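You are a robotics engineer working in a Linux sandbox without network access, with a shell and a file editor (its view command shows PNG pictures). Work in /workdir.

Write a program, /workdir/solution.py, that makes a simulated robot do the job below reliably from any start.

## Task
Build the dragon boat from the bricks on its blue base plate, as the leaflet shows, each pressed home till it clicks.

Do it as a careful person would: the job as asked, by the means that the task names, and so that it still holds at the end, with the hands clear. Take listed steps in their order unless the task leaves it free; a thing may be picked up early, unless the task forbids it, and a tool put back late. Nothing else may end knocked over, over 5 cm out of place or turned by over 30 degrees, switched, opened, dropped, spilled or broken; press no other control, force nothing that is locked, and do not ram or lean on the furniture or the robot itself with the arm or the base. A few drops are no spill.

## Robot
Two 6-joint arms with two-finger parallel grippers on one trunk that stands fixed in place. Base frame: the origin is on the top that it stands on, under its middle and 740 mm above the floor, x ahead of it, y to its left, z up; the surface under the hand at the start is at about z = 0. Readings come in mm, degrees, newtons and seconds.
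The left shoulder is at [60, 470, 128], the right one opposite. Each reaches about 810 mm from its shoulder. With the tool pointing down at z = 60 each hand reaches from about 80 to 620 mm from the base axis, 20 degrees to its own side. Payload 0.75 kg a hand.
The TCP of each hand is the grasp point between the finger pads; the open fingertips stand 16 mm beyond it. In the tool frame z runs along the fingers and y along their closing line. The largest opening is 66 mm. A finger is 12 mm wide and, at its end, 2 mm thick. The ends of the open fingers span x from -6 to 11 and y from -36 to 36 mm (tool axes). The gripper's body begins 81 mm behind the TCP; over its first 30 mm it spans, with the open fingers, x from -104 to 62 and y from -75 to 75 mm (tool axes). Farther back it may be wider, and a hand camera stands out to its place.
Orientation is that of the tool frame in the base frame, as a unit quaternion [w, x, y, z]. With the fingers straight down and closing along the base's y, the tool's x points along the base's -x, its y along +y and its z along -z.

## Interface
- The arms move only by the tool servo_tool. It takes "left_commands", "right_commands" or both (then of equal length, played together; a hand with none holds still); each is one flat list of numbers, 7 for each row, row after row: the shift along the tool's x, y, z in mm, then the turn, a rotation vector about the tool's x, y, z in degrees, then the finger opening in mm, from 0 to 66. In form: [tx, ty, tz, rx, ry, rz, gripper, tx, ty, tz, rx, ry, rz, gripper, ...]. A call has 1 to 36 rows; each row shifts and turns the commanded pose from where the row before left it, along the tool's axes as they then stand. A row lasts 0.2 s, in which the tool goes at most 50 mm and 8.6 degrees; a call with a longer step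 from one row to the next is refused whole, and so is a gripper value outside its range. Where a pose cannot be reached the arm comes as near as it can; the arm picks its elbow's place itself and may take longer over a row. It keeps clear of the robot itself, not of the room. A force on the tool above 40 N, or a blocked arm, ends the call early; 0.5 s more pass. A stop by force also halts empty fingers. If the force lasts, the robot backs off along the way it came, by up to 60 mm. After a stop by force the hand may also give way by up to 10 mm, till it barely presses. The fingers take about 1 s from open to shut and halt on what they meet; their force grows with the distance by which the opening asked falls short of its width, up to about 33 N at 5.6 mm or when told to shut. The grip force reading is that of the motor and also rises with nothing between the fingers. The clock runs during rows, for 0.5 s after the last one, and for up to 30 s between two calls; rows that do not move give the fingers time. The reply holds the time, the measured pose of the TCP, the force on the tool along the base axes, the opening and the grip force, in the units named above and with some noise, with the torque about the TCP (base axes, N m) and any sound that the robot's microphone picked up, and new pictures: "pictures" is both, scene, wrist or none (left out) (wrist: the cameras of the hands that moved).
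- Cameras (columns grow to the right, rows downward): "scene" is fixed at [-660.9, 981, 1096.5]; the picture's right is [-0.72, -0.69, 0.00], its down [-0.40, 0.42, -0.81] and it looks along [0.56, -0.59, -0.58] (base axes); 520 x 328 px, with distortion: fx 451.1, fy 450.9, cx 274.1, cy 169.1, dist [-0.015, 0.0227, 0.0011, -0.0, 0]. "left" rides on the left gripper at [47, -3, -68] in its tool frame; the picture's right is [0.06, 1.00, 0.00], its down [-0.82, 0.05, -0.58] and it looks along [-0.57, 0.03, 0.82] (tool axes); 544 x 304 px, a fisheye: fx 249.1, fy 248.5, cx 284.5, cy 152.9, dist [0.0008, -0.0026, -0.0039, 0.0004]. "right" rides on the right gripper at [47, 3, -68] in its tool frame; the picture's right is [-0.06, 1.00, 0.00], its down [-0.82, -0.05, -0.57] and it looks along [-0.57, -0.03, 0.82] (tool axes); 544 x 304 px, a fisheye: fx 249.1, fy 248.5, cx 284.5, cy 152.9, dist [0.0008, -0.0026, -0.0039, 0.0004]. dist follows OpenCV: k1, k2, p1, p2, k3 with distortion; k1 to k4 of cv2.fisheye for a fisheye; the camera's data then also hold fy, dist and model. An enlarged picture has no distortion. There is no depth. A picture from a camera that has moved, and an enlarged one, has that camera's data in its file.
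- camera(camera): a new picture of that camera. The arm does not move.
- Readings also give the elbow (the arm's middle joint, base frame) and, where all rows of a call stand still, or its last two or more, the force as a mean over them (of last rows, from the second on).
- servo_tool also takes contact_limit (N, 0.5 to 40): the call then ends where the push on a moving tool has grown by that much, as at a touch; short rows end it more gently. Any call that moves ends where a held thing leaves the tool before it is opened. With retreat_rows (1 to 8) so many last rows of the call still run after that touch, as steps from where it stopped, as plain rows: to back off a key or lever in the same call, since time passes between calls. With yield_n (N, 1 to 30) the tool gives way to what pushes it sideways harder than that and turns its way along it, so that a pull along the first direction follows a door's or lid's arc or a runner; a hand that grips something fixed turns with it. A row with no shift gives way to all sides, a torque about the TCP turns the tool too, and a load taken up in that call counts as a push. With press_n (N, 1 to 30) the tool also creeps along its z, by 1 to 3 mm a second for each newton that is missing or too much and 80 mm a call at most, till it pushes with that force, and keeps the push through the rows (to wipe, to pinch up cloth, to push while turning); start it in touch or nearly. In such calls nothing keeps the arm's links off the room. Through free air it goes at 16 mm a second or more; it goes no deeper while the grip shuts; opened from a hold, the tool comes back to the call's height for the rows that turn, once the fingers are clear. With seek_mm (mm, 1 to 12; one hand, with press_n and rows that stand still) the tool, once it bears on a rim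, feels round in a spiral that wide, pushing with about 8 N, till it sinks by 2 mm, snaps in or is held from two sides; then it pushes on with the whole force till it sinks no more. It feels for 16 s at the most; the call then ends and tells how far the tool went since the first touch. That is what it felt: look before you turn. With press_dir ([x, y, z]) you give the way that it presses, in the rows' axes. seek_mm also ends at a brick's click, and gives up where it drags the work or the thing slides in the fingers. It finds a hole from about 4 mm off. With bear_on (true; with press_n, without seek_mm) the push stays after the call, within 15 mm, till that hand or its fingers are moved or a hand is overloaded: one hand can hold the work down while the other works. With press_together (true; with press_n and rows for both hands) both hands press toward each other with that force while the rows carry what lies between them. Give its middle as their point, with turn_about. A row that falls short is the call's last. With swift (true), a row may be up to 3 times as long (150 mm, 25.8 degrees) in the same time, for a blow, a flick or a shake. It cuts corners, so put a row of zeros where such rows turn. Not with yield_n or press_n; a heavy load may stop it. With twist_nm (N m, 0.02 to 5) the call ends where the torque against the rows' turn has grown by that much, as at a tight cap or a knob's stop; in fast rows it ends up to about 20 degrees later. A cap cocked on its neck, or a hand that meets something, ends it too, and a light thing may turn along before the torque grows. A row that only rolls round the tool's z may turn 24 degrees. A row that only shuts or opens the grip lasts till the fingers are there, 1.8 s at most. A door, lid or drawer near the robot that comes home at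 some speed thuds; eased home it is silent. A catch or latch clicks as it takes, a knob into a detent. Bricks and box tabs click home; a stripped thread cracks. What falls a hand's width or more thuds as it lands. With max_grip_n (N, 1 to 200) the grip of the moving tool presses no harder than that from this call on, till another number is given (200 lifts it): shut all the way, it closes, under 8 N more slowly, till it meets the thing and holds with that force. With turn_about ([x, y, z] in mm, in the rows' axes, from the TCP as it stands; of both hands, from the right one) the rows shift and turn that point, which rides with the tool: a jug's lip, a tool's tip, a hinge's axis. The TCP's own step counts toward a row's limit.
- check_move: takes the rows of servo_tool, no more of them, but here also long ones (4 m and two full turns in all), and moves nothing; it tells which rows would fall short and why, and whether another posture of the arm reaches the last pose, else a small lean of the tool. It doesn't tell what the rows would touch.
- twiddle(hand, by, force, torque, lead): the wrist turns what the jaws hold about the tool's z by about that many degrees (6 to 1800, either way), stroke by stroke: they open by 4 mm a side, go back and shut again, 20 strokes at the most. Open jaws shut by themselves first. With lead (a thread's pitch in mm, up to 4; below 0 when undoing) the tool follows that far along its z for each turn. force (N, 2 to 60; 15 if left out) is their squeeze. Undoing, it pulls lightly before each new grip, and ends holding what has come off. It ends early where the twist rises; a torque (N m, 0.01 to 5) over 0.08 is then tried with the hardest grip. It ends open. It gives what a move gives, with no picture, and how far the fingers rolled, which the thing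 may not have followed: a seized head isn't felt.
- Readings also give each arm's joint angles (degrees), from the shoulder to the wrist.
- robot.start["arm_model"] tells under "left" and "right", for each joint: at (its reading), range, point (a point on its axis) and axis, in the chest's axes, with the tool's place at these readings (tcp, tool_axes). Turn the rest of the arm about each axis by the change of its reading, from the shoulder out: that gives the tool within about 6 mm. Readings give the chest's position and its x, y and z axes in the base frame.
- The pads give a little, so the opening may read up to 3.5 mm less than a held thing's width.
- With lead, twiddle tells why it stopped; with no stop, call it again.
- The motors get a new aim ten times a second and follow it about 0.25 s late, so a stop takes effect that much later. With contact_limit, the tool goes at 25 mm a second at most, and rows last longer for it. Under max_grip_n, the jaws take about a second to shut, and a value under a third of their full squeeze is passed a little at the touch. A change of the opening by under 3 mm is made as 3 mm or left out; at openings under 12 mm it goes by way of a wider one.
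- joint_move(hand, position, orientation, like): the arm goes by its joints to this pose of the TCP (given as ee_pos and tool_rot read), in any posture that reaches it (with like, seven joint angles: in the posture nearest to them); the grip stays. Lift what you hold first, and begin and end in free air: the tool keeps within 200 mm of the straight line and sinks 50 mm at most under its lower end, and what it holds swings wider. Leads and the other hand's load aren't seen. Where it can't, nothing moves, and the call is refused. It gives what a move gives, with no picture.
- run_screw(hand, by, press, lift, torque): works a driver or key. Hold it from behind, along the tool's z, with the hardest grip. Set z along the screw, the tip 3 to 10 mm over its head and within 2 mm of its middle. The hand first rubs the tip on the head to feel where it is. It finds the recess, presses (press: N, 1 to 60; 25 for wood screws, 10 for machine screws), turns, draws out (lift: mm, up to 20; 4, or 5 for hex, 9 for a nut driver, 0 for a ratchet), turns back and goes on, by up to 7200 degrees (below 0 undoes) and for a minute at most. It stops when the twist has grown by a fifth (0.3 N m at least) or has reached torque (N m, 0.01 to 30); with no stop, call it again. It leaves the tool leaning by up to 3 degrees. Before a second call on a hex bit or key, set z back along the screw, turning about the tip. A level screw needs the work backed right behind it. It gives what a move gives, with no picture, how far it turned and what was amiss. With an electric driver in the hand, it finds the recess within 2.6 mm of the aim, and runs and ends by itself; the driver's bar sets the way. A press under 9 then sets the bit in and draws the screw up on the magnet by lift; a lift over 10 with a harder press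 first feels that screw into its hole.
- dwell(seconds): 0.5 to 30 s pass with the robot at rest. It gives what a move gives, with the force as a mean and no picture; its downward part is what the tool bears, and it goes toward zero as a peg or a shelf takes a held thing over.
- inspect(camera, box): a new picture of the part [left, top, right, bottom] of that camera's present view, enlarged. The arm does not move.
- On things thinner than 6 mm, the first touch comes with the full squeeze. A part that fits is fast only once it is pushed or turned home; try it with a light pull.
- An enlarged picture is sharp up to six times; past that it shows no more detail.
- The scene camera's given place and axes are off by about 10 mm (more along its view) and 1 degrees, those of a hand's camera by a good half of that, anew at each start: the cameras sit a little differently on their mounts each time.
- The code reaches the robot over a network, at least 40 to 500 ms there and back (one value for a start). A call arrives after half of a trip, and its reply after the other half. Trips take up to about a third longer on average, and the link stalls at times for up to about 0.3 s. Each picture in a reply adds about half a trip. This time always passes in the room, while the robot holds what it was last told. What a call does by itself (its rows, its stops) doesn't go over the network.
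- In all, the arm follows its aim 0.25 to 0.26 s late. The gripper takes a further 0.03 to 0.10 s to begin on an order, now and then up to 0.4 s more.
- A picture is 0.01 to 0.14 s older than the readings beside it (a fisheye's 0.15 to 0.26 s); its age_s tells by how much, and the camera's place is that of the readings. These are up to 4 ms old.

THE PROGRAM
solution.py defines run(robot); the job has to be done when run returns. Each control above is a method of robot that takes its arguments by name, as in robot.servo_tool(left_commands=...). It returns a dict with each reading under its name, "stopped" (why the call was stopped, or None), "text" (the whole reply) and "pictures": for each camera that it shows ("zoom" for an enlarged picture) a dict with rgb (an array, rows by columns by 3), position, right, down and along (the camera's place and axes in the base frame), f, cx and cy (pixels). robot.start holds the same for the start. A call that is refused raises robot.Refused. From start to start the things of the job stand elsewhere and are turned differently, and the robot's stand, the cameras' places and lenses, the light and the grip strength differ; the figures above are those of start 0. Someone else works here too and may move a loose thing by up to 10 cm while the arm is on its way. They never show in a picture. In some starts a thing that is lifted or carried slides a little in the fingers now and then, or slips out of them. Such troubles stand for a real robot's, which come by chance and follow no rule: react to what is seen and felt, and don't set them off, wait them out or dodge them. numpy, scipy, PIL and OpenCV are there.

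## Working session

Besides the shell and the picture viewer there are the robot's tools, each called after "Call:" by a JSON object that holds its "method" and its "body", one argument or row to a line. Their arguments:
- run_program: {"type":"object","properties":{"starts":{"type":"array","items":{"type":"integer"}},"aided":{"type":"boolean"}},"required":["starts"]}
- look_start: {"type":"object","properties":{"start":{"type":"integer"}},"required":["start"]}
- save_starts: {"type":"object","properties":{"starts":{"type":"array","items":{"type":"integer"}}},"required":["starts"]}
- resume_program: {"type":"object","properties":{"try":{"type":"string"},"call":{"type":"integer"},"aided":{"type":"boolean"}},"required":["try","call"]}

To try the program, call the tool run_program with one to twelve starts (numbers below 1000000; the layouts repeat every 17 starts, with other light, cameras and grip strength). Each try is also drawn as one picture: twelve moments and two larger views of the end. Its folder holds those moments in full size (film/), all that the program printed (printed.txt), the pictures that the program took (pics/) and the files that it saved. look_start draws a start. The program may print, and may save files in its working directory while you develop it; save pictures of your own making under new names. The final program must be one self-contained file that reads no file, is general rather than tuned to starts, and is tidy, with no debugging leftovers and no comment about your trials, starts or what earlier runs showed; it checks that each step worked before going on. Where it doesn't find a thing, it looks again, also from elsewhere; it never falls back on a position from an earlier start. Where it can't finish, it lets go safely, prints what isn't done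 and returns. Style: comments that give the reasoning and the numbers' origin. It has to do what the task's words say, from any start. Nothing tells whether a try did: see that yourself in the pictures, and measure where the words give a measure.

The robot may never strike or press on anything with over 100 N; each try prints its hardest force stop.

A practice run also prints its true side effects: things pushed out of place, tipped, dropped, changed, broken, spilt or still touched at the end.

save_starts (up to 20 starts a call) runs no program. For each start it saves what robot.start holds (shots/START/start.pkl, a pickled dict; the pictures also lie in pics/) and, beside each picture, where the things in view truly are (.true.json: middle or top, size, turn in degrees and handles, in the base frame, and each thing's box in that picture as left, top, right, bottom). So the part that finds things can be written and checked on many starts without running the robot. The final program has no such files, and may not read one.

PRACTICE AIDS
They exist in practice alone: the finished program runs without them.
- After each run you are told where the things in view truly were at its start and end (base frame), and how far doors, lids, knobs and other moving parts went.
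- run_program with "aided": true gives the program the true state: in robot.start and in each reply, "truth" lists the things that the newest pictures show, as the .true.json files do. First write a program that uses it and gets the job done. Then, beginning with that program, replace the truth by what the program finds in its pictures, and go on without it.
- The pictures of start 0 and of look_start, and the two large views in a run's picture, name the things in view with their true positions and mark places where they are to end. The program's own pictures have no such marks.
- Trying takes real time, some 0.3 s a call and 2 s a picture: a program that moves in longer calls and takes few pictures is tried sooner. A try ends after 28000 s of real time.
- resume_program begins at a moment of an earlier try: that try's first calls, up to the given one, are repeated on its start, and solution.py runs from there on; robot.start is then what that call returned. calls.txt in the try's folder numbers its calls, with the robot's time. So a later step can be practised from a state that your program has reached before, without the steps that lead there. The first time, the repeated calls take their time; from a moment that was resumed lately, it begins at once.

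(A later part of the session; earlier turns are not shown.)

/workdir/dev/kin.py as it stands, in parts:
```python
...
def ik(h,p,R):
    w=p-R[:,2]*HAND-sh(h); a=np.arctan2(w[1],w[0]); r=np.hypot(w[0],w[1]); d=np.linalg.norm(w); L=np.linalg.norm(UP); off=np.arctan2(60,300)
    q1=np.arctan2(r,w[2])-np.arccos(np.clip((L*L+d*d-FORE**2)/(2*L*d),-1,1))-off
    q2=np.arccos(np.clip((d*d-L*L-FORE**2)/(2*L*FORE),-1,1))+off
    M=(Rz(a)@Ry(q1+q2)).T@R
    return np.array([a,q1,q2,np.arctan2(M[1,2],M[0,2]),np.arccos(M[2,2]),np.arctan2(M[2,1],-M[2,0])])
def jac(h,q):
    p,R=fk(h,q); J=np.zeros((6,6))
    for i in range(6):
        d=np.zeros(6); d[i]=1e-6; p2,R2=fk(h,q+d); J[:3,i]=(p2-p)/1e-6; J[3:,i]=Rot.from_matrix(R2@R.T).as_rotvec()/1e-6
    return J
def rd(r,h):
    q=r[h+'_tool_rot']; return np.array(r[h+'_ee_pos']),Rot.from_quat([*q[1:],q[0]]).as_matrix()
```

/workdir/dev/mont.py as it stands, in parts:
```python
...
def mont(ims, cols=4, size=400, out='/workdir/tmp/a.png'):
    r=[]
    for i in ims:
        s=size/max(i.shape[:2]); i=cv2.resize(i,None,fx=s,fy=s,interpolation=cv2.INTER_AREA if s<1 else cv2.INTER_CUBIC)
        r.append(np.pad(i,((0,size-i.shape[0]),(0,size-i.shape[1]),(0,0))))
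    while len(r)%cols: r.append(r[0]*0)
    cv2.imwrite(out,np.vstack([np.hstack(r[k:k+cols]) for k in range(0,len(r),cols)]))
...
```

```bash
cd /workdir; cat dev/src/10_geom.py dev/src/20_shapes.py dev/src/30_vision.py
```

```text
import itertools

import cv2
import numpy as np
from scipy.optimize import least_squares
from scipy.spatial.transform import Rotation


# ---------------------------------------------------------------- rigid poses
# A pose is a 4x4 matrix; lengths are mm, and angles degrees unless said otherwise.

def pose(rotation=np.eye(3), position=(0, 0, 0)):
    T = np.eye(4)
    T[:3, :3], T[:3, 3] = rotation, position
    return T


def shift(x=0.0, y=0.0, z=0.0):
    return pose(position=(x, y, z))


def turn(x=0.0, y=0.0, z=0.0):
    return pose(Rotation.from_rotvec([x, y, z], degrees=True).as_matrix())


def nudge(v):
    """The pose of a six-vector: shift, then rotation vector."""
    return shift(*v[:3]) @ turn(*v[3:])


def six(T):
    """The six-vector of a pose."""
    return np.r_[T[:3, 3], Rotation.from_matrix(T[:3, :3]).as_rotvec(degrees=True)]


def inverse(T):
    return pose(T[:3, :3].T, -T[:3, :3].T @ T[:3, 3])


def apply(T, points):
    return np.asarray(points, float) @ T[:3, :3].T + T[:3, 3]


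def unit(v):
    return v / (np.linalg.norm(v, axis=-1, keepdims=True) + 1e-12)


def norm(v):
    return np.linalg.norm(v, axis=-1)


def wrap(angle):
    return (angle + 180) % 360 - 180


def heading(T):
    return np.degrees(np.arctan2(T[1, 0], T[0, 0]))


def lean(T):
    """Angle between a pose's z and the vertical."""
    return np.degrees(np.arccos(np.clip(T[2, 2], -1, 1)))


def flat(x, y, z, yaw):
    return shift(x, y, z) @ turn(z=yaw)


# ---------------------------------------------------------------- bricks
# Sizes as measured in enlarged hand-camera pictures.
PITCH, BRICK_H, PLATE_H = 16.0, 19.2, 6.4
STUD_H, STUD_R, HOLE_R = 4.2, 4.7, 2.9
SEAM = 0.1          # each wall stands this much inside the stud grid
SLOPE_LIP = 6.0     # height of a sloped brick's low end


class Shape:
    """Convex solids and studs, with points along all the edges that a picture may show.

    Each edge point has a direction and the normals of its two faces. Points on a stud's
    rim also have `bright`, the way to the rim's lit top, which is lighter than the hole
    and than the stud's wall; on other edges it is zero.
    """
    FIELDS = ('points', 'along', 'face_a', 'face_b', 'bright')

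    def __init__(self):
        self.solids, self.studs, self.corners = [], np.zeros((0, 3)), np.zeros((0, 3))
        for field in self.FIELDS:
            setattr(self, field, np.zeros((0, 3)))

    def add_points(self, *columns):
        for field, column in zip(self.FIELDS, columns):
            setattr(self, field, np.vstack([getattr(self, field), np.broadcast_to(column, columns[0].shape)]))

    def add_edge(self, a, b, face_a, face_b):
        count = max(1, int(norm(b - a) / 2.5))
        share = (np.arange(count)[:, None] + 0.5) / count
        self.add_points(a + share * (b - a), unit(b - a), face_a, face_b, np.zeros(3))

    def add_prism(self, outline, sweep):
        """The solid that a convex outline sweeps out."""
        outline, sweep = np.array(outline, float), np.array(sweep, float)
        axis, ahead = unit(sweep), np.roll(outline, -1, axis=0)
        walls = unit(np.cross(ahead - outline, axis))
        walls *= np.sign((outline[0] - outline.mean(0)) @ walls[0])
        for a, b, wall, before in zip(outline, ahead, walls, np.roll(walls, 1, axis=0)):
            self.add_edge(a, b, wall, -axis)
            self.add_edge(a + sweep, b + sweep, wall, axis)
            self.add_edge(a, a + sweep, wall, before)
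        normals = np.vstack([walls, -axis, axis])
        anchors = np.vstack([outline, outline[0], outline[0] + sweep])
        self.solids.append((normals, (normals * anchors).sum(1)))
        self.corners = np.vstack([self.corners, outline, outline + sweep])

    def add_stud(self, top):
        angle = np.linspace(0, 2 * np.pi, 14, endpoint=False)
        out = np.c_[np.cos(angle), np.sin(angle), 0 * angle]
        up = np.array([0.0, 0, 1])
        self.add_points(top + HOLE_R * out, np.cross(up, out), up, up, out)
        self.add_points(top + STUD_R * out, np.cross(up, out), up, up, -out)
        self.studs = np.vstack([self.studs, top])

    def add(self, other, T):
        R = T[:3, :3]
        self.add_points(apply(T, other.points), *(getattr(other, f) @ R.T for f in self.FIELDS[1:]))
        self.solids += [(n @ R.T, d + n @ R.T @ T[:3, 3]) for n, d in other.solids]
        self.studs = np.vstack([self.studs, apply(T, other.studs)])
        self.corners = np.vstack([self.corners, apply(T, other.corners)])
        return self

    def hides(self, points, eye):
        """Which of the points (in this shape's frame) it hides from the eye."""
        hidden = np.zeros(len(points), bool)
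        rays = eye - points
        for normals, offsets in self.solids:
            # Shrunk by 0.15 mm, so that a solid does not hide its own edges.
            room, rate = offsets - 0.15 - points @ normals.T, rays @ normals.T
            cross = room / np.where(np.abs(rate) < 1e-9, 1e-9, rate)
            enter = np.where(rate < 0, cross, 0).max(1)
            leave = np.where(rate >= 0, cross, 1).min(1)
            hidden |= np.maximum(enter, 0) < np.minimum(leave, 1)
        if len(self.studs):
            rays = unit(rays)
            to_stud = self.studs - [0, 0, STUD_H / 2] - points[:, None]
            depth = np.einsum('psk,pk->ps', to_stud, rays)
            near = (to_stud ** 2).sum(2) - depth ** 2 < (STUD_R + 0.6) ** 2
            hidden |= (near & (depth > 0) & (to_stud[..., 2] > -STUD_H / 2 + 0.5)).any(1)
        return hidden


class Kind(Shape):
    """One sort of part. Its origin is the middle of its underside; x runs along its columns.

    A sloped brick has its studs in the first column and falls off toward +x.
    """

    def __init__(self, name, colour, columns, rows=2, height=BRICK_H, form='box'):
        super().__init__()
        self.name, self.colour, self.form, self.height = name, colour, form, height
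        self.half = np.array([columns, rows]) * PITCH / 2 - SEAM
        x, y = self.half
        if form == 'round':
            angle = np.linspace(0, 2 * np.pi, 24, endpoint=False)
            self.add_prism(np.c_[x * np.cos(angle), x * np.sin(angle), 0 * angle], (0, 0, height))
        else:
            top = [(x, SLOPE_LIP), (PITCH - x, height)] if form == 'slope' else [(x, height)]
            self.add_prism([(a, -y, z) for a, z in [(-x, 0), (x, 0), *top, (-x, height)]], (0, 2 * y, 0))
        for i, j in itertools.product(range(1 if form == 'slope' else columns), range(rows)):
            self.add_stud(np.array([(i - (columns - 1) / 2) * PITCH, (j - (rows - 1) / 2) * PITCH, height + STUD_H]))
        # The turns about z that leave it looking the same.
        self.turns = (0,) if form == 'slope' else (0, 90, 180, 270) if columns == rows else (0, 180)


BASE = Kind('blue base plate', 'blue', 14, 6, PLATE_H)
RED4, RED3, RED2 = (Kind(f'red 2x{n} brick', 'red', n) for n in (4, 3, 2))
YELLOW = Kind('yellow 2x4 brick', 'yellow', 4)
BROWN = Kind('brown 2x6 plate', 'brown', 6, height=PLATE_H)
GREEN = Kind('green 2x2 brick', 'green', 2)
WHITE = Kind('white 2x2 brick', 'white', 2)
ROUND = Kind('beige round brick', 'beige', 2, form='round')
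SLOPE2, SLOPE3 = (Kind(f'green 2x{n} slope', 'green', n, form='slope') for n in (2, 3))
ORANGE = Kind('orange 1x2 brick', 'orange', 1)
KINDS = (RED4, RED3, RED2, YELLOW, BROWN, GREEN, WHITE, ROUND, SLOPE2, SLOPE3, ORANGE)


# ---------------------------------------------------------------- pictures

class Picture:
    """An enlarged (pinhole) picture. `eye` is the camera's pose in the base frame."""

    def __init__(self, shot):
        self.rgb, self.f = shot['rgb'], shot['f']
        self.centre = np.array([shot['cx'], shot['cy']])
        u, _, vt = np.linalg.svd(np.stack([shot['right'], shot['down'], shot['along']], 1))
        self.eye_read = pose(u @ vt, shot['position'])
        self.eye = self.eye_read
        # Channel 3 is the brightness. Edges are weighed against these levels, so that they are as
        # strong in the hand's shadow as in full light; the added floor keeps dark grain down.
        rgb = cv2.GaussianBlur(self.rgb.astype(np.float32), (0, 0), 0.6)
        self.levels = np.dstack([rgb + 40, rgb.sum(2) + 60])
        self.free = np.zeros(self.rgb.shape[:2], np.uint8)
        self.free[3:-3, 3:-3] = 1

    def project(self, points):
        """Pixels of points given in the camera's frame."""
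        return points[..., :2] / np.maximum(points[..., 2:], 1e-3) * self.f + self.centre

    def cover(self, points):
        """Marks what a convex thing (points in the camera's frame) covers as not free."""
        hull = cv2.convexHull(np.clip(self.project(points), -9000, 9000).astype(np.int32))
        cv2.fillConvexPoly(self.free, hull, 0)
        cv2.polylines(self.free, [hull], True, 0, 7)

    def shows(self, points):
        return (self.sample(self.free, self.project(points), cv2.INTER_NEAREST) > 0) & (points[..., 2] > 10)

    @staticmethod
    def sample(image, pixels, how=cv2.INTER_LINEAR):
        shape, pixels = pixels.shape[:-1], pixels.reshape(-1, 2).astype(np.float32)
        count, width = len(pixels), 1024     # cv2.remap limits each side of its maps
        pixels = np.vstack([pixels, np.zeros((width - count % width, 2), np.float32)]).reshape(-1, width, 2)
        values = cv2.remap(image, pixels, None, how).reshape(-1, *image.shape[2:])
        return values[:count].reshape(*shape, *image.shape[2:])


def visible_edges(picture, shape, T, others=()):
    """Indices of the edge points that show when the shape is at T in the camera's frame."""
    eye = inverse(T)[:3, 3]
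    index = np.flatnonzero(picture.shows(apply(T, shape.points)))
    rays = unit(eye - shape.points[index])
    a, b = shape.face_a[index], shape.face_b[index]
    facing_a, facing_b = (a * rays).sum(1), (b * rays).sum(1)
    rim = shape.bright[index].any(1)
    blunt = ((a * b).sum(1) > 0.95) & (np.minimum(facing_a, facing_b) > 0)
    index = index[np.where(rim, facing_a > 0.3, (np.maximum(facing_a, facing_b) > 0.1) & ~blunt)]
    index = index[~shape.hides(shape.points[index], eye)]
    for other, other_T in others:
        to_other = inverse(other_T)
        index = index[~other.hides(apply(to_other @ T, shape.points[index]), to_other[:3, 3])]
    return index


def find_edges(picture, shape, T, index, reach):
    """Looks across each edge point, `reach` mm either way, for the edge in the picture.

    Returns the points in the camera's frame, the edges' normals in the picture, how far
    along them the edge was found (pixels) and how strong it is (0 to 1).
    """
    points = apply(T, shape.points[index])
    pixels = picture.project(points)

    def pixel_step(directions):
        return picture.project(points + 0.1 * directions[index] @ T[:3, :3].T) - pixels

    along = unit(pixel_step(shape.along))
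    across = along[:, ::-1] * [1, -1]
    side = np.sign((pixel_step(shape.bright) * across).sum(1)) * shape.bright[index].any(1)
    span = max(1.5, reach * picture.f / np.median(points[:, 2]))
    steps = np.arange(-int(2 * span) - 3, int(2 * span) + 4) / 2
    line = pixels[:, None] + steps[:, None] * across[:, None]
    profile = sum(picture.sample(picture.levels, line + k * along[:, None]) for k in (-1, 0, 1)) / 3
    slope = (profile[:, 4:] - profile[:, :-4]) / 2 / profile.mean(1, keepdims=True)
    steps = steps[2:-2]
    strength = np.where(side[:, None] != 0, slope[..., 3] * side[:, None], norm(slope[..., :3]) / 1.7)
    left, middle, right = strength[:, :-2], strength[:, 1:-1], strength[:, 2:]
    # Of several edges in reach, a strong and near one wins.
    merit = np.where((middle >= left) & (middle > right) & (middle > 0), middle, 0)
    merit = merit / (merit + 0.03) * np.exp(-0.7 * (steps[1:-1] / span) ** 2)
    rows, best = np.arange(len(index)), merit.argmax(1)
    l, m, r = left[rows, best], middle[rows, best], right[rows, best]
    offset = steps[1:-1][best] + np.clip(0.25 * (r - l) / (2 * m - l - r + 1e-9), -0.25, 0.25)
    return points, across, offset, np.where(merit[rows, best] > 0, m ** 2 / (m ** 2 + 0.012 ** 2), 0)


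def fit(picture, shape, T, spread, reaches=(2.5, 1.5, 1.0, 0.7, 0.5), others=(), prior=None):
    """Moves the shape from T (camera's frame) until its edges lie on those of the picture.

    `spread` says how far it may be from `prior` (T if none), in mm and degrees along its
    own axes. Returns the pose and the share of its visible edge points that found an edge.
    """
    prior = T if prior is None else prior
    stiffness = np.diag(1 / np.asarray(spread, float) ** 2)
    index = visible_edges(picture, shape, T, others)
    for number, reach in enumerate(reaches):
        if number == 2:
            index = visible_edges(picture, shape, T, others)
        if len(index) < 12:
            return T, 0.0
        points, across, offset, strength = find_edges(picture, shape, T, index, reach)
        # Rows: how far (mm, across the line of sight) each edge moves with the six-vector.
        pull = np.c_[across, -(across * points[:, :2]).sum(1) / points[:, 2]] @ T[:3, :3]
        rows = np.c_[pull, np.radians(np.cross(shape.points[index], pull))]
        gap = offset * points[:, 2] / picture.f
        step, off_prior = np.zeros(6), six(inverse(prior) @ T)
        for width in (reach, reach / 2, reach / 3, reach / 3):
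            # Neighbouring points err together, so each counts as good to 0.3 mm only.
            weight = strength / (1 + ((gap - rows @ step) / width) ** 2) ** 2 / 0.3 ** 2
            step = np.linalg.solve(rows.T @ (rows * weight[:, None]) + stiffness,
                                   rows.T @ (weight * gap) - stiffness @ off_prior)
        T = T @ nudge(step)
    near = np.abs(gap - rows @ step) < np.maximum(0.3, 0.7 * points[:, 2] / picture.f)
    return T, float(np.mean(strength * near))
```

```bash
cd /workdir; cat dev/base.py dev/kin.py dev/v0.py dev/lib.py dev/mont.py
```

```text
import numpy as np, cv2, time, pickle
from scipy.spatial.transform import Rotation as Rot
np.set_printoptions(precision=2,suppress=True,linewidth=200)
def pose(r,h):
    q=r[h+'_tool_rot']; return np.array(r[h+'_ee_pos']), Rot.from_quat([q[1],q[2],q[3],q[0]])
def rows_to(p0,R0,p1,R1,g,step=40,ang=7,nmin=1):
    rv=(R0.inv()*R1).as_rotvec(degrees=True)
    n=int(max(nmin,np.ceil(np.linalg.norm(p1-p0)/step),np.ceil(np.linalg.norm(rv)/ang)))
    out=[];R=R0
    for i in range(n):
        d=R.inv().apply((p1-p0)/n); out+= list(d)+list(rv/n)+[g]; R=R*Rot.from_rotvec(rv/n,degrees=True)
    return [float(x) for x in out]
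DOWN=Rot.from_matrix([[-1,0,0],[0,1,0],[0,0,-1]])
def down(yaw): return Rot.from_euler('z',yaw,degrees=True)*DOWN
class D:
    def __init__(s,robot):
        s.robot=robot; s.r=robot.start; s.cmd={h:pose(s.r,h) for h in ('left','right')}; s.g={'left':66,'right':66}; s.log=[]
    def go(s,h,p,R=None,g=None,still=0,nmin=1,**k):
        p0,R0=s.cmd[h]; R=R0 if R is None else R
        if g is not None: s.g[h]=g
        s.r=s.robot.servo_tool(**{h+'_commands':rows_to(p0,R0,np.array(p,float),R,s.g[h],nmin=nmin)+[0,0,0,0,0,0,s.g[h]]*still},**k)
        s.cmd[h]=(np.array(p,float),R)
        s.rec('go',h)
        if s.r['stopped']: print('STOP',s.r['stopped'])
        return s.r
    def rec(s,tag,h,**k):
        s.log.append(dict(tag=tag,h=h,cmd=(s.cmd[h][0],s.cmd[h][1].as_matrix()),r={a:b for a,b in s.r.items() if a!='pictures'},**k))
    def look(s,h,box,tag='look',cam=None):
        z=s.robot.inspect(camera=cam or h,box=box); s.rec(tag,h,pic=z['pictures']['zoom'],truth=z.get('truth')); return z['pictures']['zoom']
    def save(s): pickle.dump(s.log,open('log.pkl','wb'))
import numpy as np
from scipy.spatial.transform import Rotation as Rot
def Rz(a): c,s=np.cos(a),np.sin(a); return np.array([[c,-s,0],[s,c,0],[0,0,1]])
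def Ry(a): c,s=np.cos(a),np.sin(a); return np.array([[c,0,s],[0,1,0],[-s,0,c]])
# q: azimuth, shoulder, elbow, forearm roll, wrist pitch, tool roll (own signs)
UP=np.array([60.,0,300]); FORE=300.; HAND=199.6
def sh(h): return np.array([60.,470 if h=='left' else -470,128.])
def fk(h,q):
    R=Rz(q[0])@Ry(q[1]); p=sh(h)+R@UP; R=R@Ry(q[2]); p=p+R[:,2]*FORE
    R=R@Rz(q[3])@Ry(q[4])@Rz(q[5]); return p+R[:,2]*HAND,R
def ik(h,p,R):
    w=p-R[:,2]*HAND-sh(h); a=np.arctan2(w[1],w[0]); r=np.hypot(w[0],w[1]); d=np.linalg.norm(w); L=np.linalg.norm(UP); off=np.arctan2(60,300)
    q1=np.arctan2(r,w[2])-np.arccos(np.clip((L*L+d*d-FORE**2)/(2*L*d),-1,1))-off
    q2=np.arccos(np.clip((d*d-L*L-FORE**2)/(2*L*FORE),-1,1))+off
    M=(Rz(a)@Ry(q1+q2)).T@R
    return np.array([a,q1,q2,np.arctan2(M[1,2],M[0,2]),np.arccos(M[2,2]),np.arctan2(M[2,1],-M[2,0])])
def jac(h,q):
    p,R=fk(h,q); J=np.zeros((6,6))
    for i in range(6):
        d=np.zeros(6); d[i]=1e-6; p2,R2=fk(h,q+d); J[:3,i]=(p2-p)/1e-6; J[3:,i]=Rot.from_matrix(R2@R.T).as_rotvec()/1e-6
    return J
def rd(r,h):
    q=r[h+'_tool_rot']; return np.array(r[h+'_ee_pos']),Rot.from_quat([*q[1:],q[0]]).as_matrix()
import numpy as np, cv2, pickle
from scipy.spatial.transform import Rotation as Rot
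from scipy.optimize import least_squares
np.set_printoptions(precision=2,suppress=True,linewidth=200)
def T_of(R,p):
    T=np.eye(4);T[:3,:3]=R;T[:3,3]=p;return T
def inv(T): return T_of(T[:3,:3].T,-T[:3,:3].T@T[:3,3])
def ap(T,P): return np.asarray(P)@T[:3,:3].T+T[:3,3]
def ex(v): return T_of(Rot.from_rotvec(v[3:]).as_matrix(),v[:3])
def camT(p):
    R=np.stack([p['right'],p['down'],p['along']],1); u,_,vt=np.linalg.svd(R); return T_of(u@vt,p['position'])
def K(p): return np.array([[p['f'],0,p['cx']],[0,p['f'],p['cy']],[0,0,1]])
def proj(p,Pc): return Pc[...,:2]/Pc[...,2:]*p['f']+[p['cx'],p['cy']]
S=3.0
def ringk(r,sig=0.3):
    n=int(6*S); y,x=np.mgrid[-n:n+1,-n:n+1]/S; rr=np.hypot(x,y)+1e-9
    w=np.exp(-0.5*((rr-r)/sig)**2); w/=w.sum(); return (w*x/rr).astype(np.float32),(w*y/rr).astype(np.float32)
def rect(p,Tcm,z,x0,x1,y0,y1):
    A=np.array([[1/S,0,x0],[0,1/S,y0],[0,0,z],[0,0,1]])
    H=K(p)@Tcm[:3]@A
    return cv2.warpPerspective(p['rgb'],H,(int((x1-x0)*S),int((y1-y0)*S)),flags=cv2.INTER_CUBIC|cv2.WARP_INVERSE_MAP),H
def studs(p,Tcm,z,x0,x1,y0,y1,ri=3.0,ro=4.7,th=0.25):
    im,H=rect(p,Tcm,z,x0,x1,y0,y1)
    L=cv2.GaussianBlur(np.log(im.astype(np.float32).sum(2)+30),(0,0),0.7)
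    gx=cv2.Sobel(L,cv2.CV_32F,1,0)/8*S; gy=cv2.Sobel(L,cv2.CV_32F,0,1)/8*S
    m=np.hypot(gx,gy)+0.08; gx/=m; gy/=m
    a,b=ringk(ri); c,d=ringk(ro)
    sc=(cv2.filter2D(gx,-1,a-c)+cv2.filter2D(gy,-1,b-d))/2
    pk=(sc==cv2.dilate(sc,np.ones((15,15))))&(sc>th); pk[[0,-1]]=0; pk[:,[0,-1]]=0
    v,u=np.nonzero(pk)
    du=(sc[v,u+1]-sc[v,u-1])/2/(2*sc[v,u]-sc[v,u+1]-sc[v,u-1]); dv=(sc[v+1,u]-sc[v-1,u])/2/(2*sc[v,u]-sc[v+1,u]-sc[v-1,u])
    uv=np.stack([u+du,v+dv],1); h=np.c_[uv,np.ones(len(uv))]@H.T
    return uv/S+[x0,y0],h[:,:2]/h[:,2:],sc[v,u],im,sc
G=np.array([[(i-6.5)*16,(j-2.5)*16,10.6] for i in range(14) for j in range(6)])
def fit_plate(p,Tcm):
    xy,uv,s,im,sc=studs(p,Tcm,10.6,-150,150,-90,90)
    # grow lattice from a seed
    blue=im[(np.clip((xy[:,1]+90)*S,0,im.shape[0]-1)).astype(int),np.clip((xy[:,0]+150+3.8)*S,0,im.shape[1]-1).astype(int)].astype(float)
    ok=blue[:,2]>1.3*blue[:,0]+5; xy,uv,s=xy[ok],uv[ok],s[ok]
    seed=np.argmin(np.linalg.norm(xy-np.median(xy,0),axis=1)); idx={seed:(0,0)}; st=[seed]
    while st:
        a=st.pop()
        for d in ((1,0),(-1,0),(0,1),(0,-1)):
            e=np.linalg.norm(xy-xy[a]-16*np.array(d),axis=1); b=np.argmin(e)
            if e[b]<4 and b not in idx: idx[b]=(idx[a][0]+d[0],idx[a][1]+d[1]); st.append(b)
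    k=np.array(list(idx)); ij=np.array(list(idx.values()))
    best=None
    for i0 in range(-ij[:,0].min(),14-ij[:,0].max()):
      for j0 in range(-ij[:,1].min(),6-ij[:,1].max()):
        P=np.c_[(ij+[i0,j0]-[6.5,2.5])*16,np.full(len(k),10.6)]
        r=least_squares(lambda v:(proj(p,ap(Tcm@ex(v),P))-uv[k]).ravel(),np.zeros(6),loss='soft_l1',f_scale=0.3)
        T=Tcm@ex(r.x); c=np.linalg.norm(ap(inv(T),[0,0,83])-ap(inv(Tcm),[0,0,83]))
        if best is None or c<best[0]: best=(c,T,len(k),np.sqrt(np.mean(r.fun**2)),P,uv[k])
    return best
if __name__=='__main__':
  import sys
  Tp=T_of(Rot.from_euler('z',90,degrees=True).as_matrix(),[221,-2,9])
  for run in sys.argv[1:]:
    log=pickle.load(open(run+'/log.pkl','rb')); print(run); out=[]
    for e in log:
        if 'pic' not in e: continue
        p=e['pic']; Tc=camT(p); h=e['h']; r=e['r']
        c,T,n,rms,P,uv=fit_plate(p,inv(Tc)@Tp)
        Tct=Tp@inv(T)
        q=r[h+'_tool_rot']; Tt=T_of(Rot.from_quat([*q[1:],q[0]]).as_matrix(),r[h+'_ee_pos'])
        E=Tct@inv(Tc)
        print(e['tag'],h[0],e['cmd'][0],'read-cmd',Tt[:3,3]-e['cmd'][0],'n',n,'rms %.2f'%rms,'true-read tcp',ap(E,Tt[:3,3])-Tt[:3,3],'rot',Rot.from_matrix(E[:3,:3]).as_rotvec(degrees=True))
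        out.append(dict(e,Tct=Tct,Tc=Tc,P=P,uv=uv,Tcm=T))
    pickle.dump(out,open(run+'/fit.pkl','wb'))
import glob,pickle,sys,time,json
exec(''.join(open(f).read() for f in sorted(glob.glob('/workdir/dev/src/[1-8]*.py'))))
sys.path.insert(0,'/workdir/dev')
from mont import mont
np.set_printoptions(precision=2,suppress=True,linewidth=200)
def draw(pic,items,scale=1,crop=None,gamma=0.8):
    im=np.clip((pic.rgb[...,::-1]/255.)**gamma*255,0,255).astype(np.uint8)
    im=cv2.resize(im,None,fx=scale,fy=scale,interpolation=cv2.INTER_CUBIC); allp=[]
    for it in items:
        sh,T=it[:2]; idx=visible_edges(pic,sh,T,it[2] if len(it)>2 else ()); uv=(pic.project(apply(T,sh.points[idx]))+0.5)*scale-0.5; allp.append(uv)
        for u in uv: cv2.circle(im,tuple((u*16).astype(int)),10,(255,0,255) if getattr(sh,'colour','')not in('red','blue') else (0,255,255),-1,cv2.LINE_AA,4)
    if crop:
        uv=np.vstack(allp); a=np.maximum(uv.min(0)-crop,0).astype(int); b=(uv.max(0)+crop).astype(int); im=im[a[1]:b[1],a[0]:b[0]]
    return im
import cv2, numpy as np, sys
def mont(ims, cols=4, size=400, out='/workdir/tmp/a.png'):
    r=[]
    for i in ims:
        s=size/max(i.shape[:2]); i=cv2.resize(i,None,fx=s,fy=s,interpolation=cv2.INTER_AREA if s<1 else cv2.INTER_CUBIC)
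        r.append(np.pad(i,((0,size-i.shape[0]),(0,size-i.shape[1]),(0,0))))
    while len(r)%cols: r.append(r[0]*0)
    cv2.imwrite(out,np.vstack([np.hstack(r[k:k+cols]) for k in range(0,len(r),cols)]))
if __name__=='__main__':
    mont([cv2.imread(f) for f in sys.argv[3:]],int(sys.argv[1]),int(sys.argv[2]))
```

```bash
cd /workdir; cat solution.py | tail -40; ls runs/008_start0 runs/008_start0/pics | head -60; cat shots/0/pics/000_scene.true.json 2>/dev/null | head -c 3500; ls shots/0 shots/0/pics
```

```text
from scipy.spatial.transform import Rotation as Rot
np.set_printoptions(precision=2,suppress=True,linewidth=200)
def pose(r,h):
    q=r[h+'_tool_rot']; return np.array(r[h+'_ee_pos']), Rot.from_quat([q[1],q[2],q[3],q[0]])
def rows_to(p0,R0,p1,R1,g,step=40,ang=7,nmin=1):
    rv=(R0.inv()*R1).as_rotvec(degrees=True)
    n=int(max(nmin,np.ceil(np.linalg.norm(p1-p0)/step),np.ceil(np.linalg.norm(rv)/ang)))
    out=[];R=R0
    for i in range(n):
        d=R.inv().apply((p1-p0)/n); out+= list(d)+list(rv/n)+[g]; R=R*Rot.from_rotvec(rv/n,degrees=True)
    return [float(x) for x in out]
DOWN=Rot.from_matrix([[-1,0,0],[0,1,0],[0,0,-1]])
def down(yaw): return Rot.from_euler('z',yaw,degrees=True)*DOWN
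class D:
    def __init__(s,robot):
        s.robot=robot; s.r=robot.start; s.cmd={h:pose(s.r,h) for h in ('left','right')}; s.g={'left':66,'right':66}; s.log=[]
    def go(s,h,p,R=None,g=None,still=0,nmin=1,**k):
        p0,R0=s.cmd[h]; R=R0 if R is None else R
        if g is not None: s.g[h]=g
        s.r=s.robot.servo_tool(**{h+'_commands':rows_to(p0,R0,np.array(p,float),R,s.g[h],nmin=nmin)+[0,0,0,0,0,0,s.g[h]]*still},**k)
        s.cmd[h]=(np.array(p,float),R)
        s.rec('go',h)
        if s.r['stopped']: print('STOP',s.r['stopped'])
        return s.r
    def rec(s,tag,h,**k):
        s.log.append(dict(tag=tag,h=h,cmd=(s.cmd[h][0],s.cmd[h][1].as_matrix()),r={a:b for a,b in s.r.items() if a!='pictures'},**k))
    def look(s,h,box,tag='look',cam=None):
        z=s.robot.inspect(camera=cam or h,box=box); s.rec(tag,h,pic=z['pictures']['zoom'],truth=z.get('truth')); return z['pictures']['zoom']
    def save(s): pickle.dump(s.log,open('log.pkl','wb'))
def run(robot):
    d=D(robot)
    d.go('right',[280,-330,220],down(0))
    for h,sg in (('left',1),('right',-1)):
        d.go(h,[200,sg*60,150],down(-90*sg),still=3)
        d.look(h,[160,0,410,200],'plate')
        for x,y in [(220,0),(220,150),(220,300),(370,300),(370,170),(350,50)]:
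            d.go(h,[x,y*sg,190],down(0),still=3)
            d.look(h,[145,0,425,10],'survey')
        d.go(h,[280,330*sg,220],down(0))
    d.save()
runs/008_start0:
calls.txt
film
film.png
log.pkl
pics
printed.txt
solution.py

runs/008_start0/pics:
000_left.json
000_left.png
000_right.json
000_right.png
000_scene.json
000_scene.png
004_zoom.json
004_zoom.png
006_zoom.json
006_zoom.png
009_zoom.json
009_zoom.png
011_zoom.json
011_zoom.png
014_zoom.json
014_zoom.png
016_zoom.json
016_zoom.png
019_zoom.json
019_zoom.png
023_zoom.json
023_zoom.png
025_zoom.json
025_zoom.png
028_zoom.json
028_zoom.png
030_zoom.json
030_zoom.png
033_zoom.json
033_zoom.png
035_zoom.json
035_zoom.png
038_zoom.json
038_zoom.png
{"time_s": 0.0, "things": [{"name": "blue base plate", "centre": [221.0, -2.0, 14.0], "size": [224.0, 96.0, 11.0], "yaw": 90.0, "tilt": 0, "foot_top_z": [9.0, 20.0], "box": [262, 178, 321, 218]}, {"name": "red two-by-four brick", "centre": [314.0, 196.0, 21.0], "size": [64.0, 32.0, 23.0], "yaw": 88.0, "tilt": 0, "foot_top_z": [9.0, 32.0], "box": [231, 202, 247, 217]}, {"name": "red two-by-two brick", "centre": [409.0, -178.0, 21.0], "size": [32.0, 32.0, 23.0], "yaw": 28.0, "tilt": 0, "foot_top_z": [9.0, 32.0], "box": [284, 153, 293, 162]}, {"name": "red two-by-four brick", "centre": [229.0, 164.0, 21.0], "size": [64.0, 32.0, 23.0], "yaw": 67.0, "tilt": 0, "foot_top_z": [9.0, 32.0], "box": [249, 209, 269, 223]}, {"name": "yellow two-by-four brick", "centre": [315.0, -221.0, 21.0], "size": [64.0, 32.0, 23.0], "yaw": 87.0, "tilt": 0, "foot_top_z": [9.0, 32.0], "box": [304, 156, 320, 169]}, {"name": "yellow two-by-four brick", "centre": [379.0, 150.0, 21.0], "size": [64.0, 32.0, 23.0], "yaw": -154.0, "tilt": 0, "foot_top_z": [9.0, 32.0], "box": [231, 190, 244, 202]}, {"name":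 "yellow two-by-four brick", "centre": [398.0, -239.0, 21.0], "size": [64.0, 32.0, 23.0], "yaw": 162.0, "tilt": 0, "foot_top_z": [9.0, 32.0], "box": [294, 147, 307, 160]}, {"name": "brown two-by-six building plate", "centre": [298.0, -334.0, 14.0], "size": [96.0, 32.0, 11.0], "yaw": 147.0, "tilt": 0, "foot_top_z": [9.0, 20.0], "box": [325, 148, 339, 161]}, {"name": "brown two-by-six building plate", "centre": [374.0, -89.0, 14.0], "size": [96.0, 32.0, 11.0], "yaw": 90.0, "tilt": 0, "foot_top_z": [9.0, 20.0], "box": [269, 164, 290, 178]}, {"name": "white two-by-two brick", "centre": [270.0, 267.0, 21.0], "size": [32.0, 32.0, 23.0], "yaw": -86.0, "tilt": 0, "foot_top_z": [9.0, 32.0], "box": [231, 219, 237, 230]}, {"name": "white two-by-two brick", "centre": [403.0, 212.0, 21.0], "size": [32.0, 32.0, 23.0], "yaw": 68.0, "tilt": 0, "foot_top_z": [9.0, 32.0], "box": [213, 196, 216, 204]}, {"name": "green two-by-two brick", "centre": [354.0, 48.0, 21.0], "size": [32.0, 32.0, 23.0], "yaw": 168.0, "tilt": 0, "foot_top_z": [9.0, 32.0], "box": [254, 181, 265, 192]}, {"name": "green two-by-two brick", "centre": [427.0, 264.0, 21.0], "size": [32.0, 32.0, 23.0], "yaw": 2.0, "tilt": 0, "foot_top_z": [9.0, 32.0], "box": [196, 198, 209, 209]}, {"name": "beige round brick", "centre": [425.0, -13.0, 21.0], "size": [32.0, 32.0, 23.0], "yaw": -70.0, "tilt": 0, "foot_top_z": [9.0, 32.0], "box": [254, 167, 261, 177]}, {"name": "beige round brick", "centre": [449.0, -91.0, 21.0], "size": [32.0, 32.0, 23.0], "yaw": 129.0, "tilt": 0, "foot_top_z": [9.0, 32.0], "box": [264, 158, 272, 167]}, {"name": "green two-by-two sloped brick", "centre": [297.0, 360.0, 21.0], "size": [32.0, 32.0, 23.0], "yaw": 138.0, "tilt": 0, "foot_top_z": [9.0, 32.0], "box": [199, 228, 209, 239]}]}shots/0:
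pics
start.pkl

shots/0/pics:
000_left.json
000_left.png
000_left.true.json
000_right.json
000_right.png
000_right.true.json
000_scene.json
000_scene.png
000_scene.true.json
```

View /workdir/start0/pics/000_scene.png

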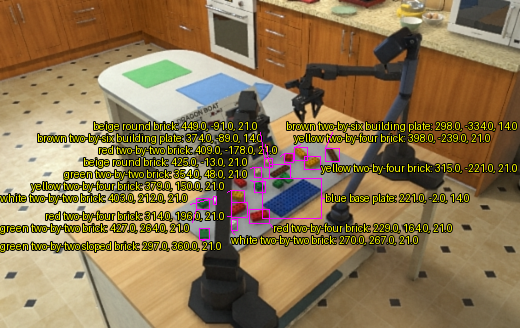

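```bash
cd /workdir; python dev/mont.py 3 544 runs/008_start0/pics/0{04,09,14,16,23,35}_zoom.png
```

```text
(no output)
```

View /workdir/tmp/a.png

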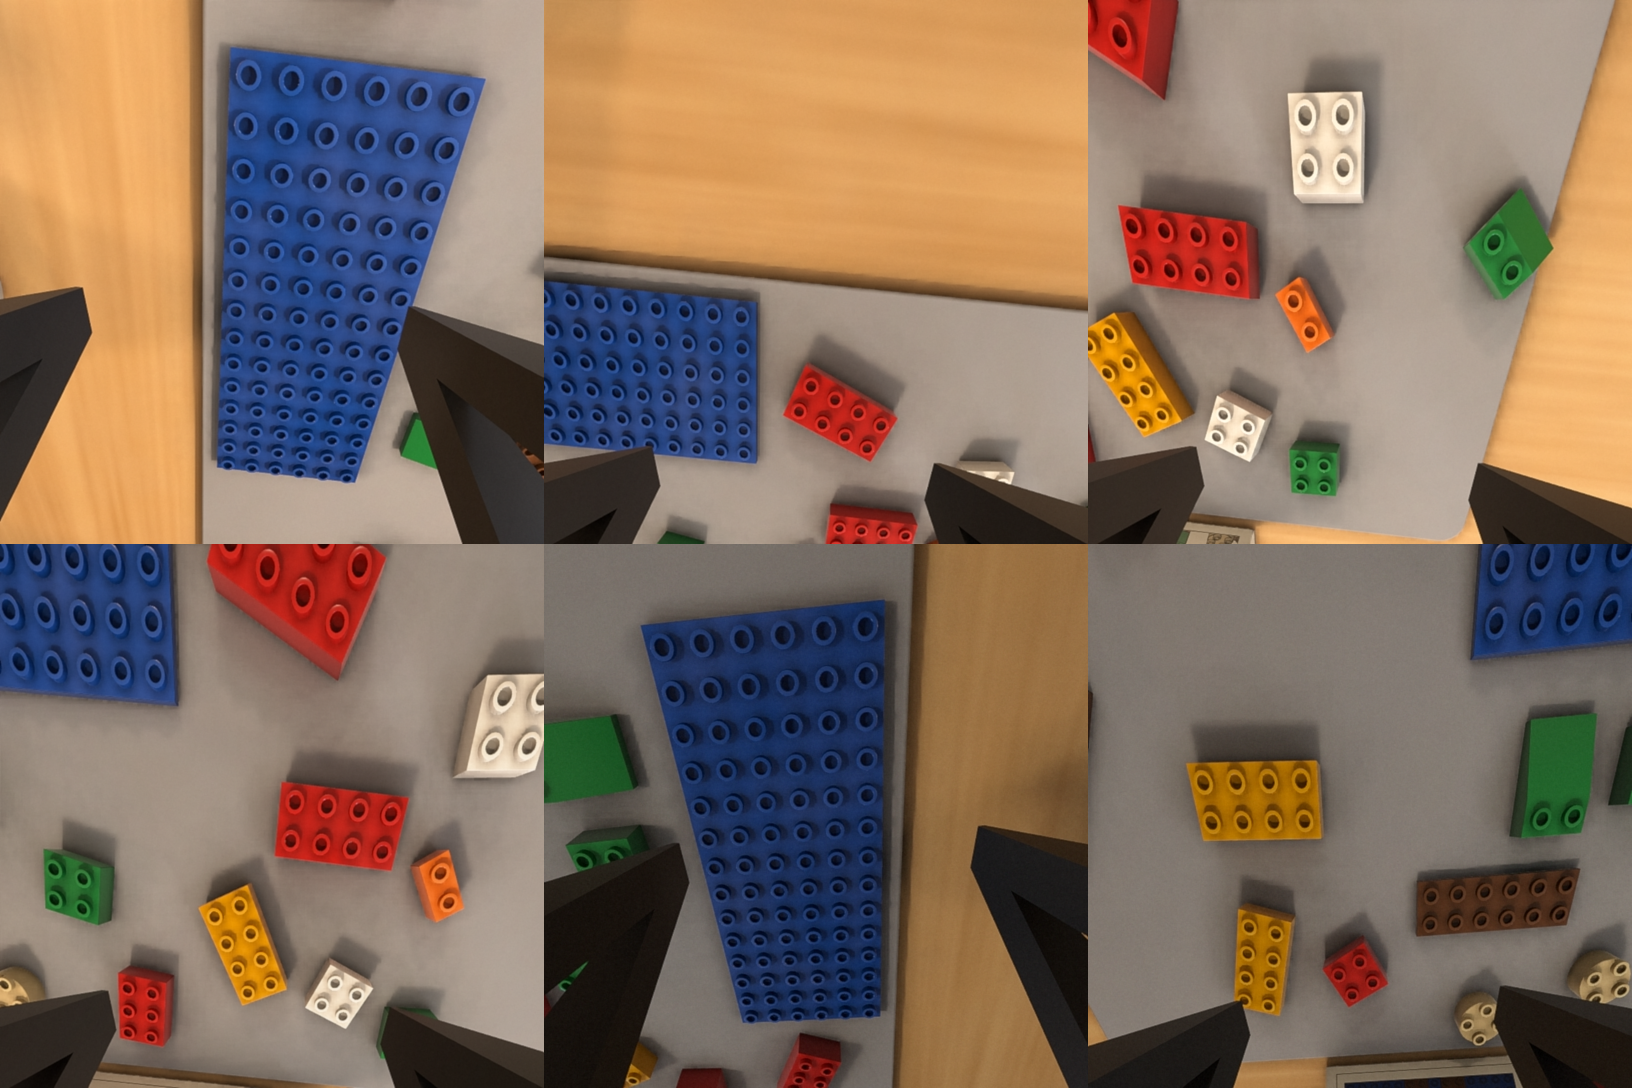

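```bash
cd /workdir; cat > tmp/k.py <<'E'
import sys,pickle,glob; sys.path.insert(0,'dev')
from kin import *
np.set_printoptions(precision=2,suppress=True,linewidth=200)
import matplotlib; matplotlib.use('Agg'); import matplotlib.pyplot as plt
fig,ax=plt.subplots(2,6,figsize=(18,7))
for k,fs in enumerate([glob.glob('runs/005_start7/log.pkl')+glob.glob('runs/007_start7/log.pkl'),glob.glob('runs/008_start*/log.pkl')]):
  X=[];Y=[];H=[]
  for f in fs:
    for e in pickle.load(open(f,'rb')):
        if e['tag']!='go': continue
        h=e['h']; r=e['r']; q=ik(h,*rd(r,h)); c=ik(h,*e['cmd']); J=jac(h,q); J[:3]/=1000
        t=J.T@np.r_[r[h+'_wrist_force'],r[h+'_ft_torque']]
        X.append(np.degrees((c-q+np.pi)%(2*np.pi)-np.pi));Y.append(t);H.append(h=='left')
  X=np.array(X);Y=np.array(Y)
  for i in range(6):
    ax[k,i].scatter(X[:,i],Y[:,i],c=H,s=6); ax[k,i].grid(); p=np.polyfit(X[:,i],Y[:,i],1); print(k,i,p[0]*57.3,p[1],np.std(Y[:,i]-np.polyval(p,X[:,i])))
plt.tight_layout(); plt.savefig('tmp/a.png',dpi=80)
E
python tmp/k.py
```

```text
Traceback (most recent call last):
  File "/workdir/tmp/k.py", line 4, in <module>
    import matplotlib; matplotlib.use('Agg'); import matplotlib.pyplot as plt
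    ^^^^^^^^^^^^^^^^^
ModuleNotFoundError: No module named 'matplotlib'
```

```bash
cd /workdir; cat >> dev/mont.py <<'E'
def scatter(x,y,c=None,size=300,title=''):
    im=np.full((size,size,3),255,np.uint8); x=np.asarray(x,float); y=np.asarray(y,float)
    x0,x1,y0,y1=x.min(),x.max()+1e-9,y.min(),y.max()+1e-9
    P=lambda a,b:(int(15+(a-x0)/(x1-x0)*(size-30)),int(size-15-(b-y0)/(y1-y0)*(size-45)))
    cv2.line(im,P(x0,0),P(x1,0),(200,200,200)); cv2.line(im,P(0,y0),P(0,y1),(200,200,200))
    cols=[(255,0,0),(0,0,255),(0,160,0),(0,0,0),(200,0,200),(0,170,200)]
    for i,(a,b) in enumerate(zip(x,y)): cv2.circle(im,P(a,b),2,cols[int(c[i])%6] if c is not None else cols[0],-1)
    cv2.putText(im,'%s x %.2f..%.2f y %.2f..%.2f'%(title,x0,x1,y0,y1),(3,14),0,0.4,(0,0,0))
    return im
E
python - <<'E'
s=open('/workdir/tmp/k.py').read()
s=s.replace("import matplotlib; matplotlib.use('Agg'); import matplotlib.pyplot as plt","from mont import *").replace("fig,ax=plt.subplots(2,6,figsize=(18,7))","ims=[]")
s=s.replace("ax[k,i].scatter(X[:,i],Y[:,i],c=H,s=6); ax[k,i].grid();","ims.append(scatter(X[:,i],Y[:,i],H,title='J%d'%(i+1)));").replace("plt.tight_layout(); plt.savefig('tmp/a.png',dpi=80)","mont(ims,6,280)")
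open('/workdir/tmp/k.py','w').write(s)
E
python tmp/k.py
```

```text
0 0 -35.05340209404159 -0.01243280887593347 0.21473218970015248
0 1 -6.075911169990809 0.15888068326208035 0.7590428758506295
0 2 -153.27159404459076 0.10135377153058131 1.4249665563548266
0 3 3.8295547843927253 0.004046278342991632 0.12460311338087031
0 4 26.904163064005065 -0.10502717096198168 1.3340032941455615
0 5 -6.882276728275268 0.0019995693512843997 0.04638328637058465
1 0 -13.661661284849268 -0.028365882744191682 0.2341035867070395
1 1 30.545418619139266 0.3215727970161707 0.5143444799097131
1 2 -118.54621445474575 0.22070605616845915 1.744092959075124
1 3 -4.70312115166431 0.0051064848753686705 0.13513200076553972
1 4 -61.97049092257349 0.4013221554327006 1.3076023140329365
1 5 -6.982067540938037 -0.008695514363602714 0.0553772771255994
```

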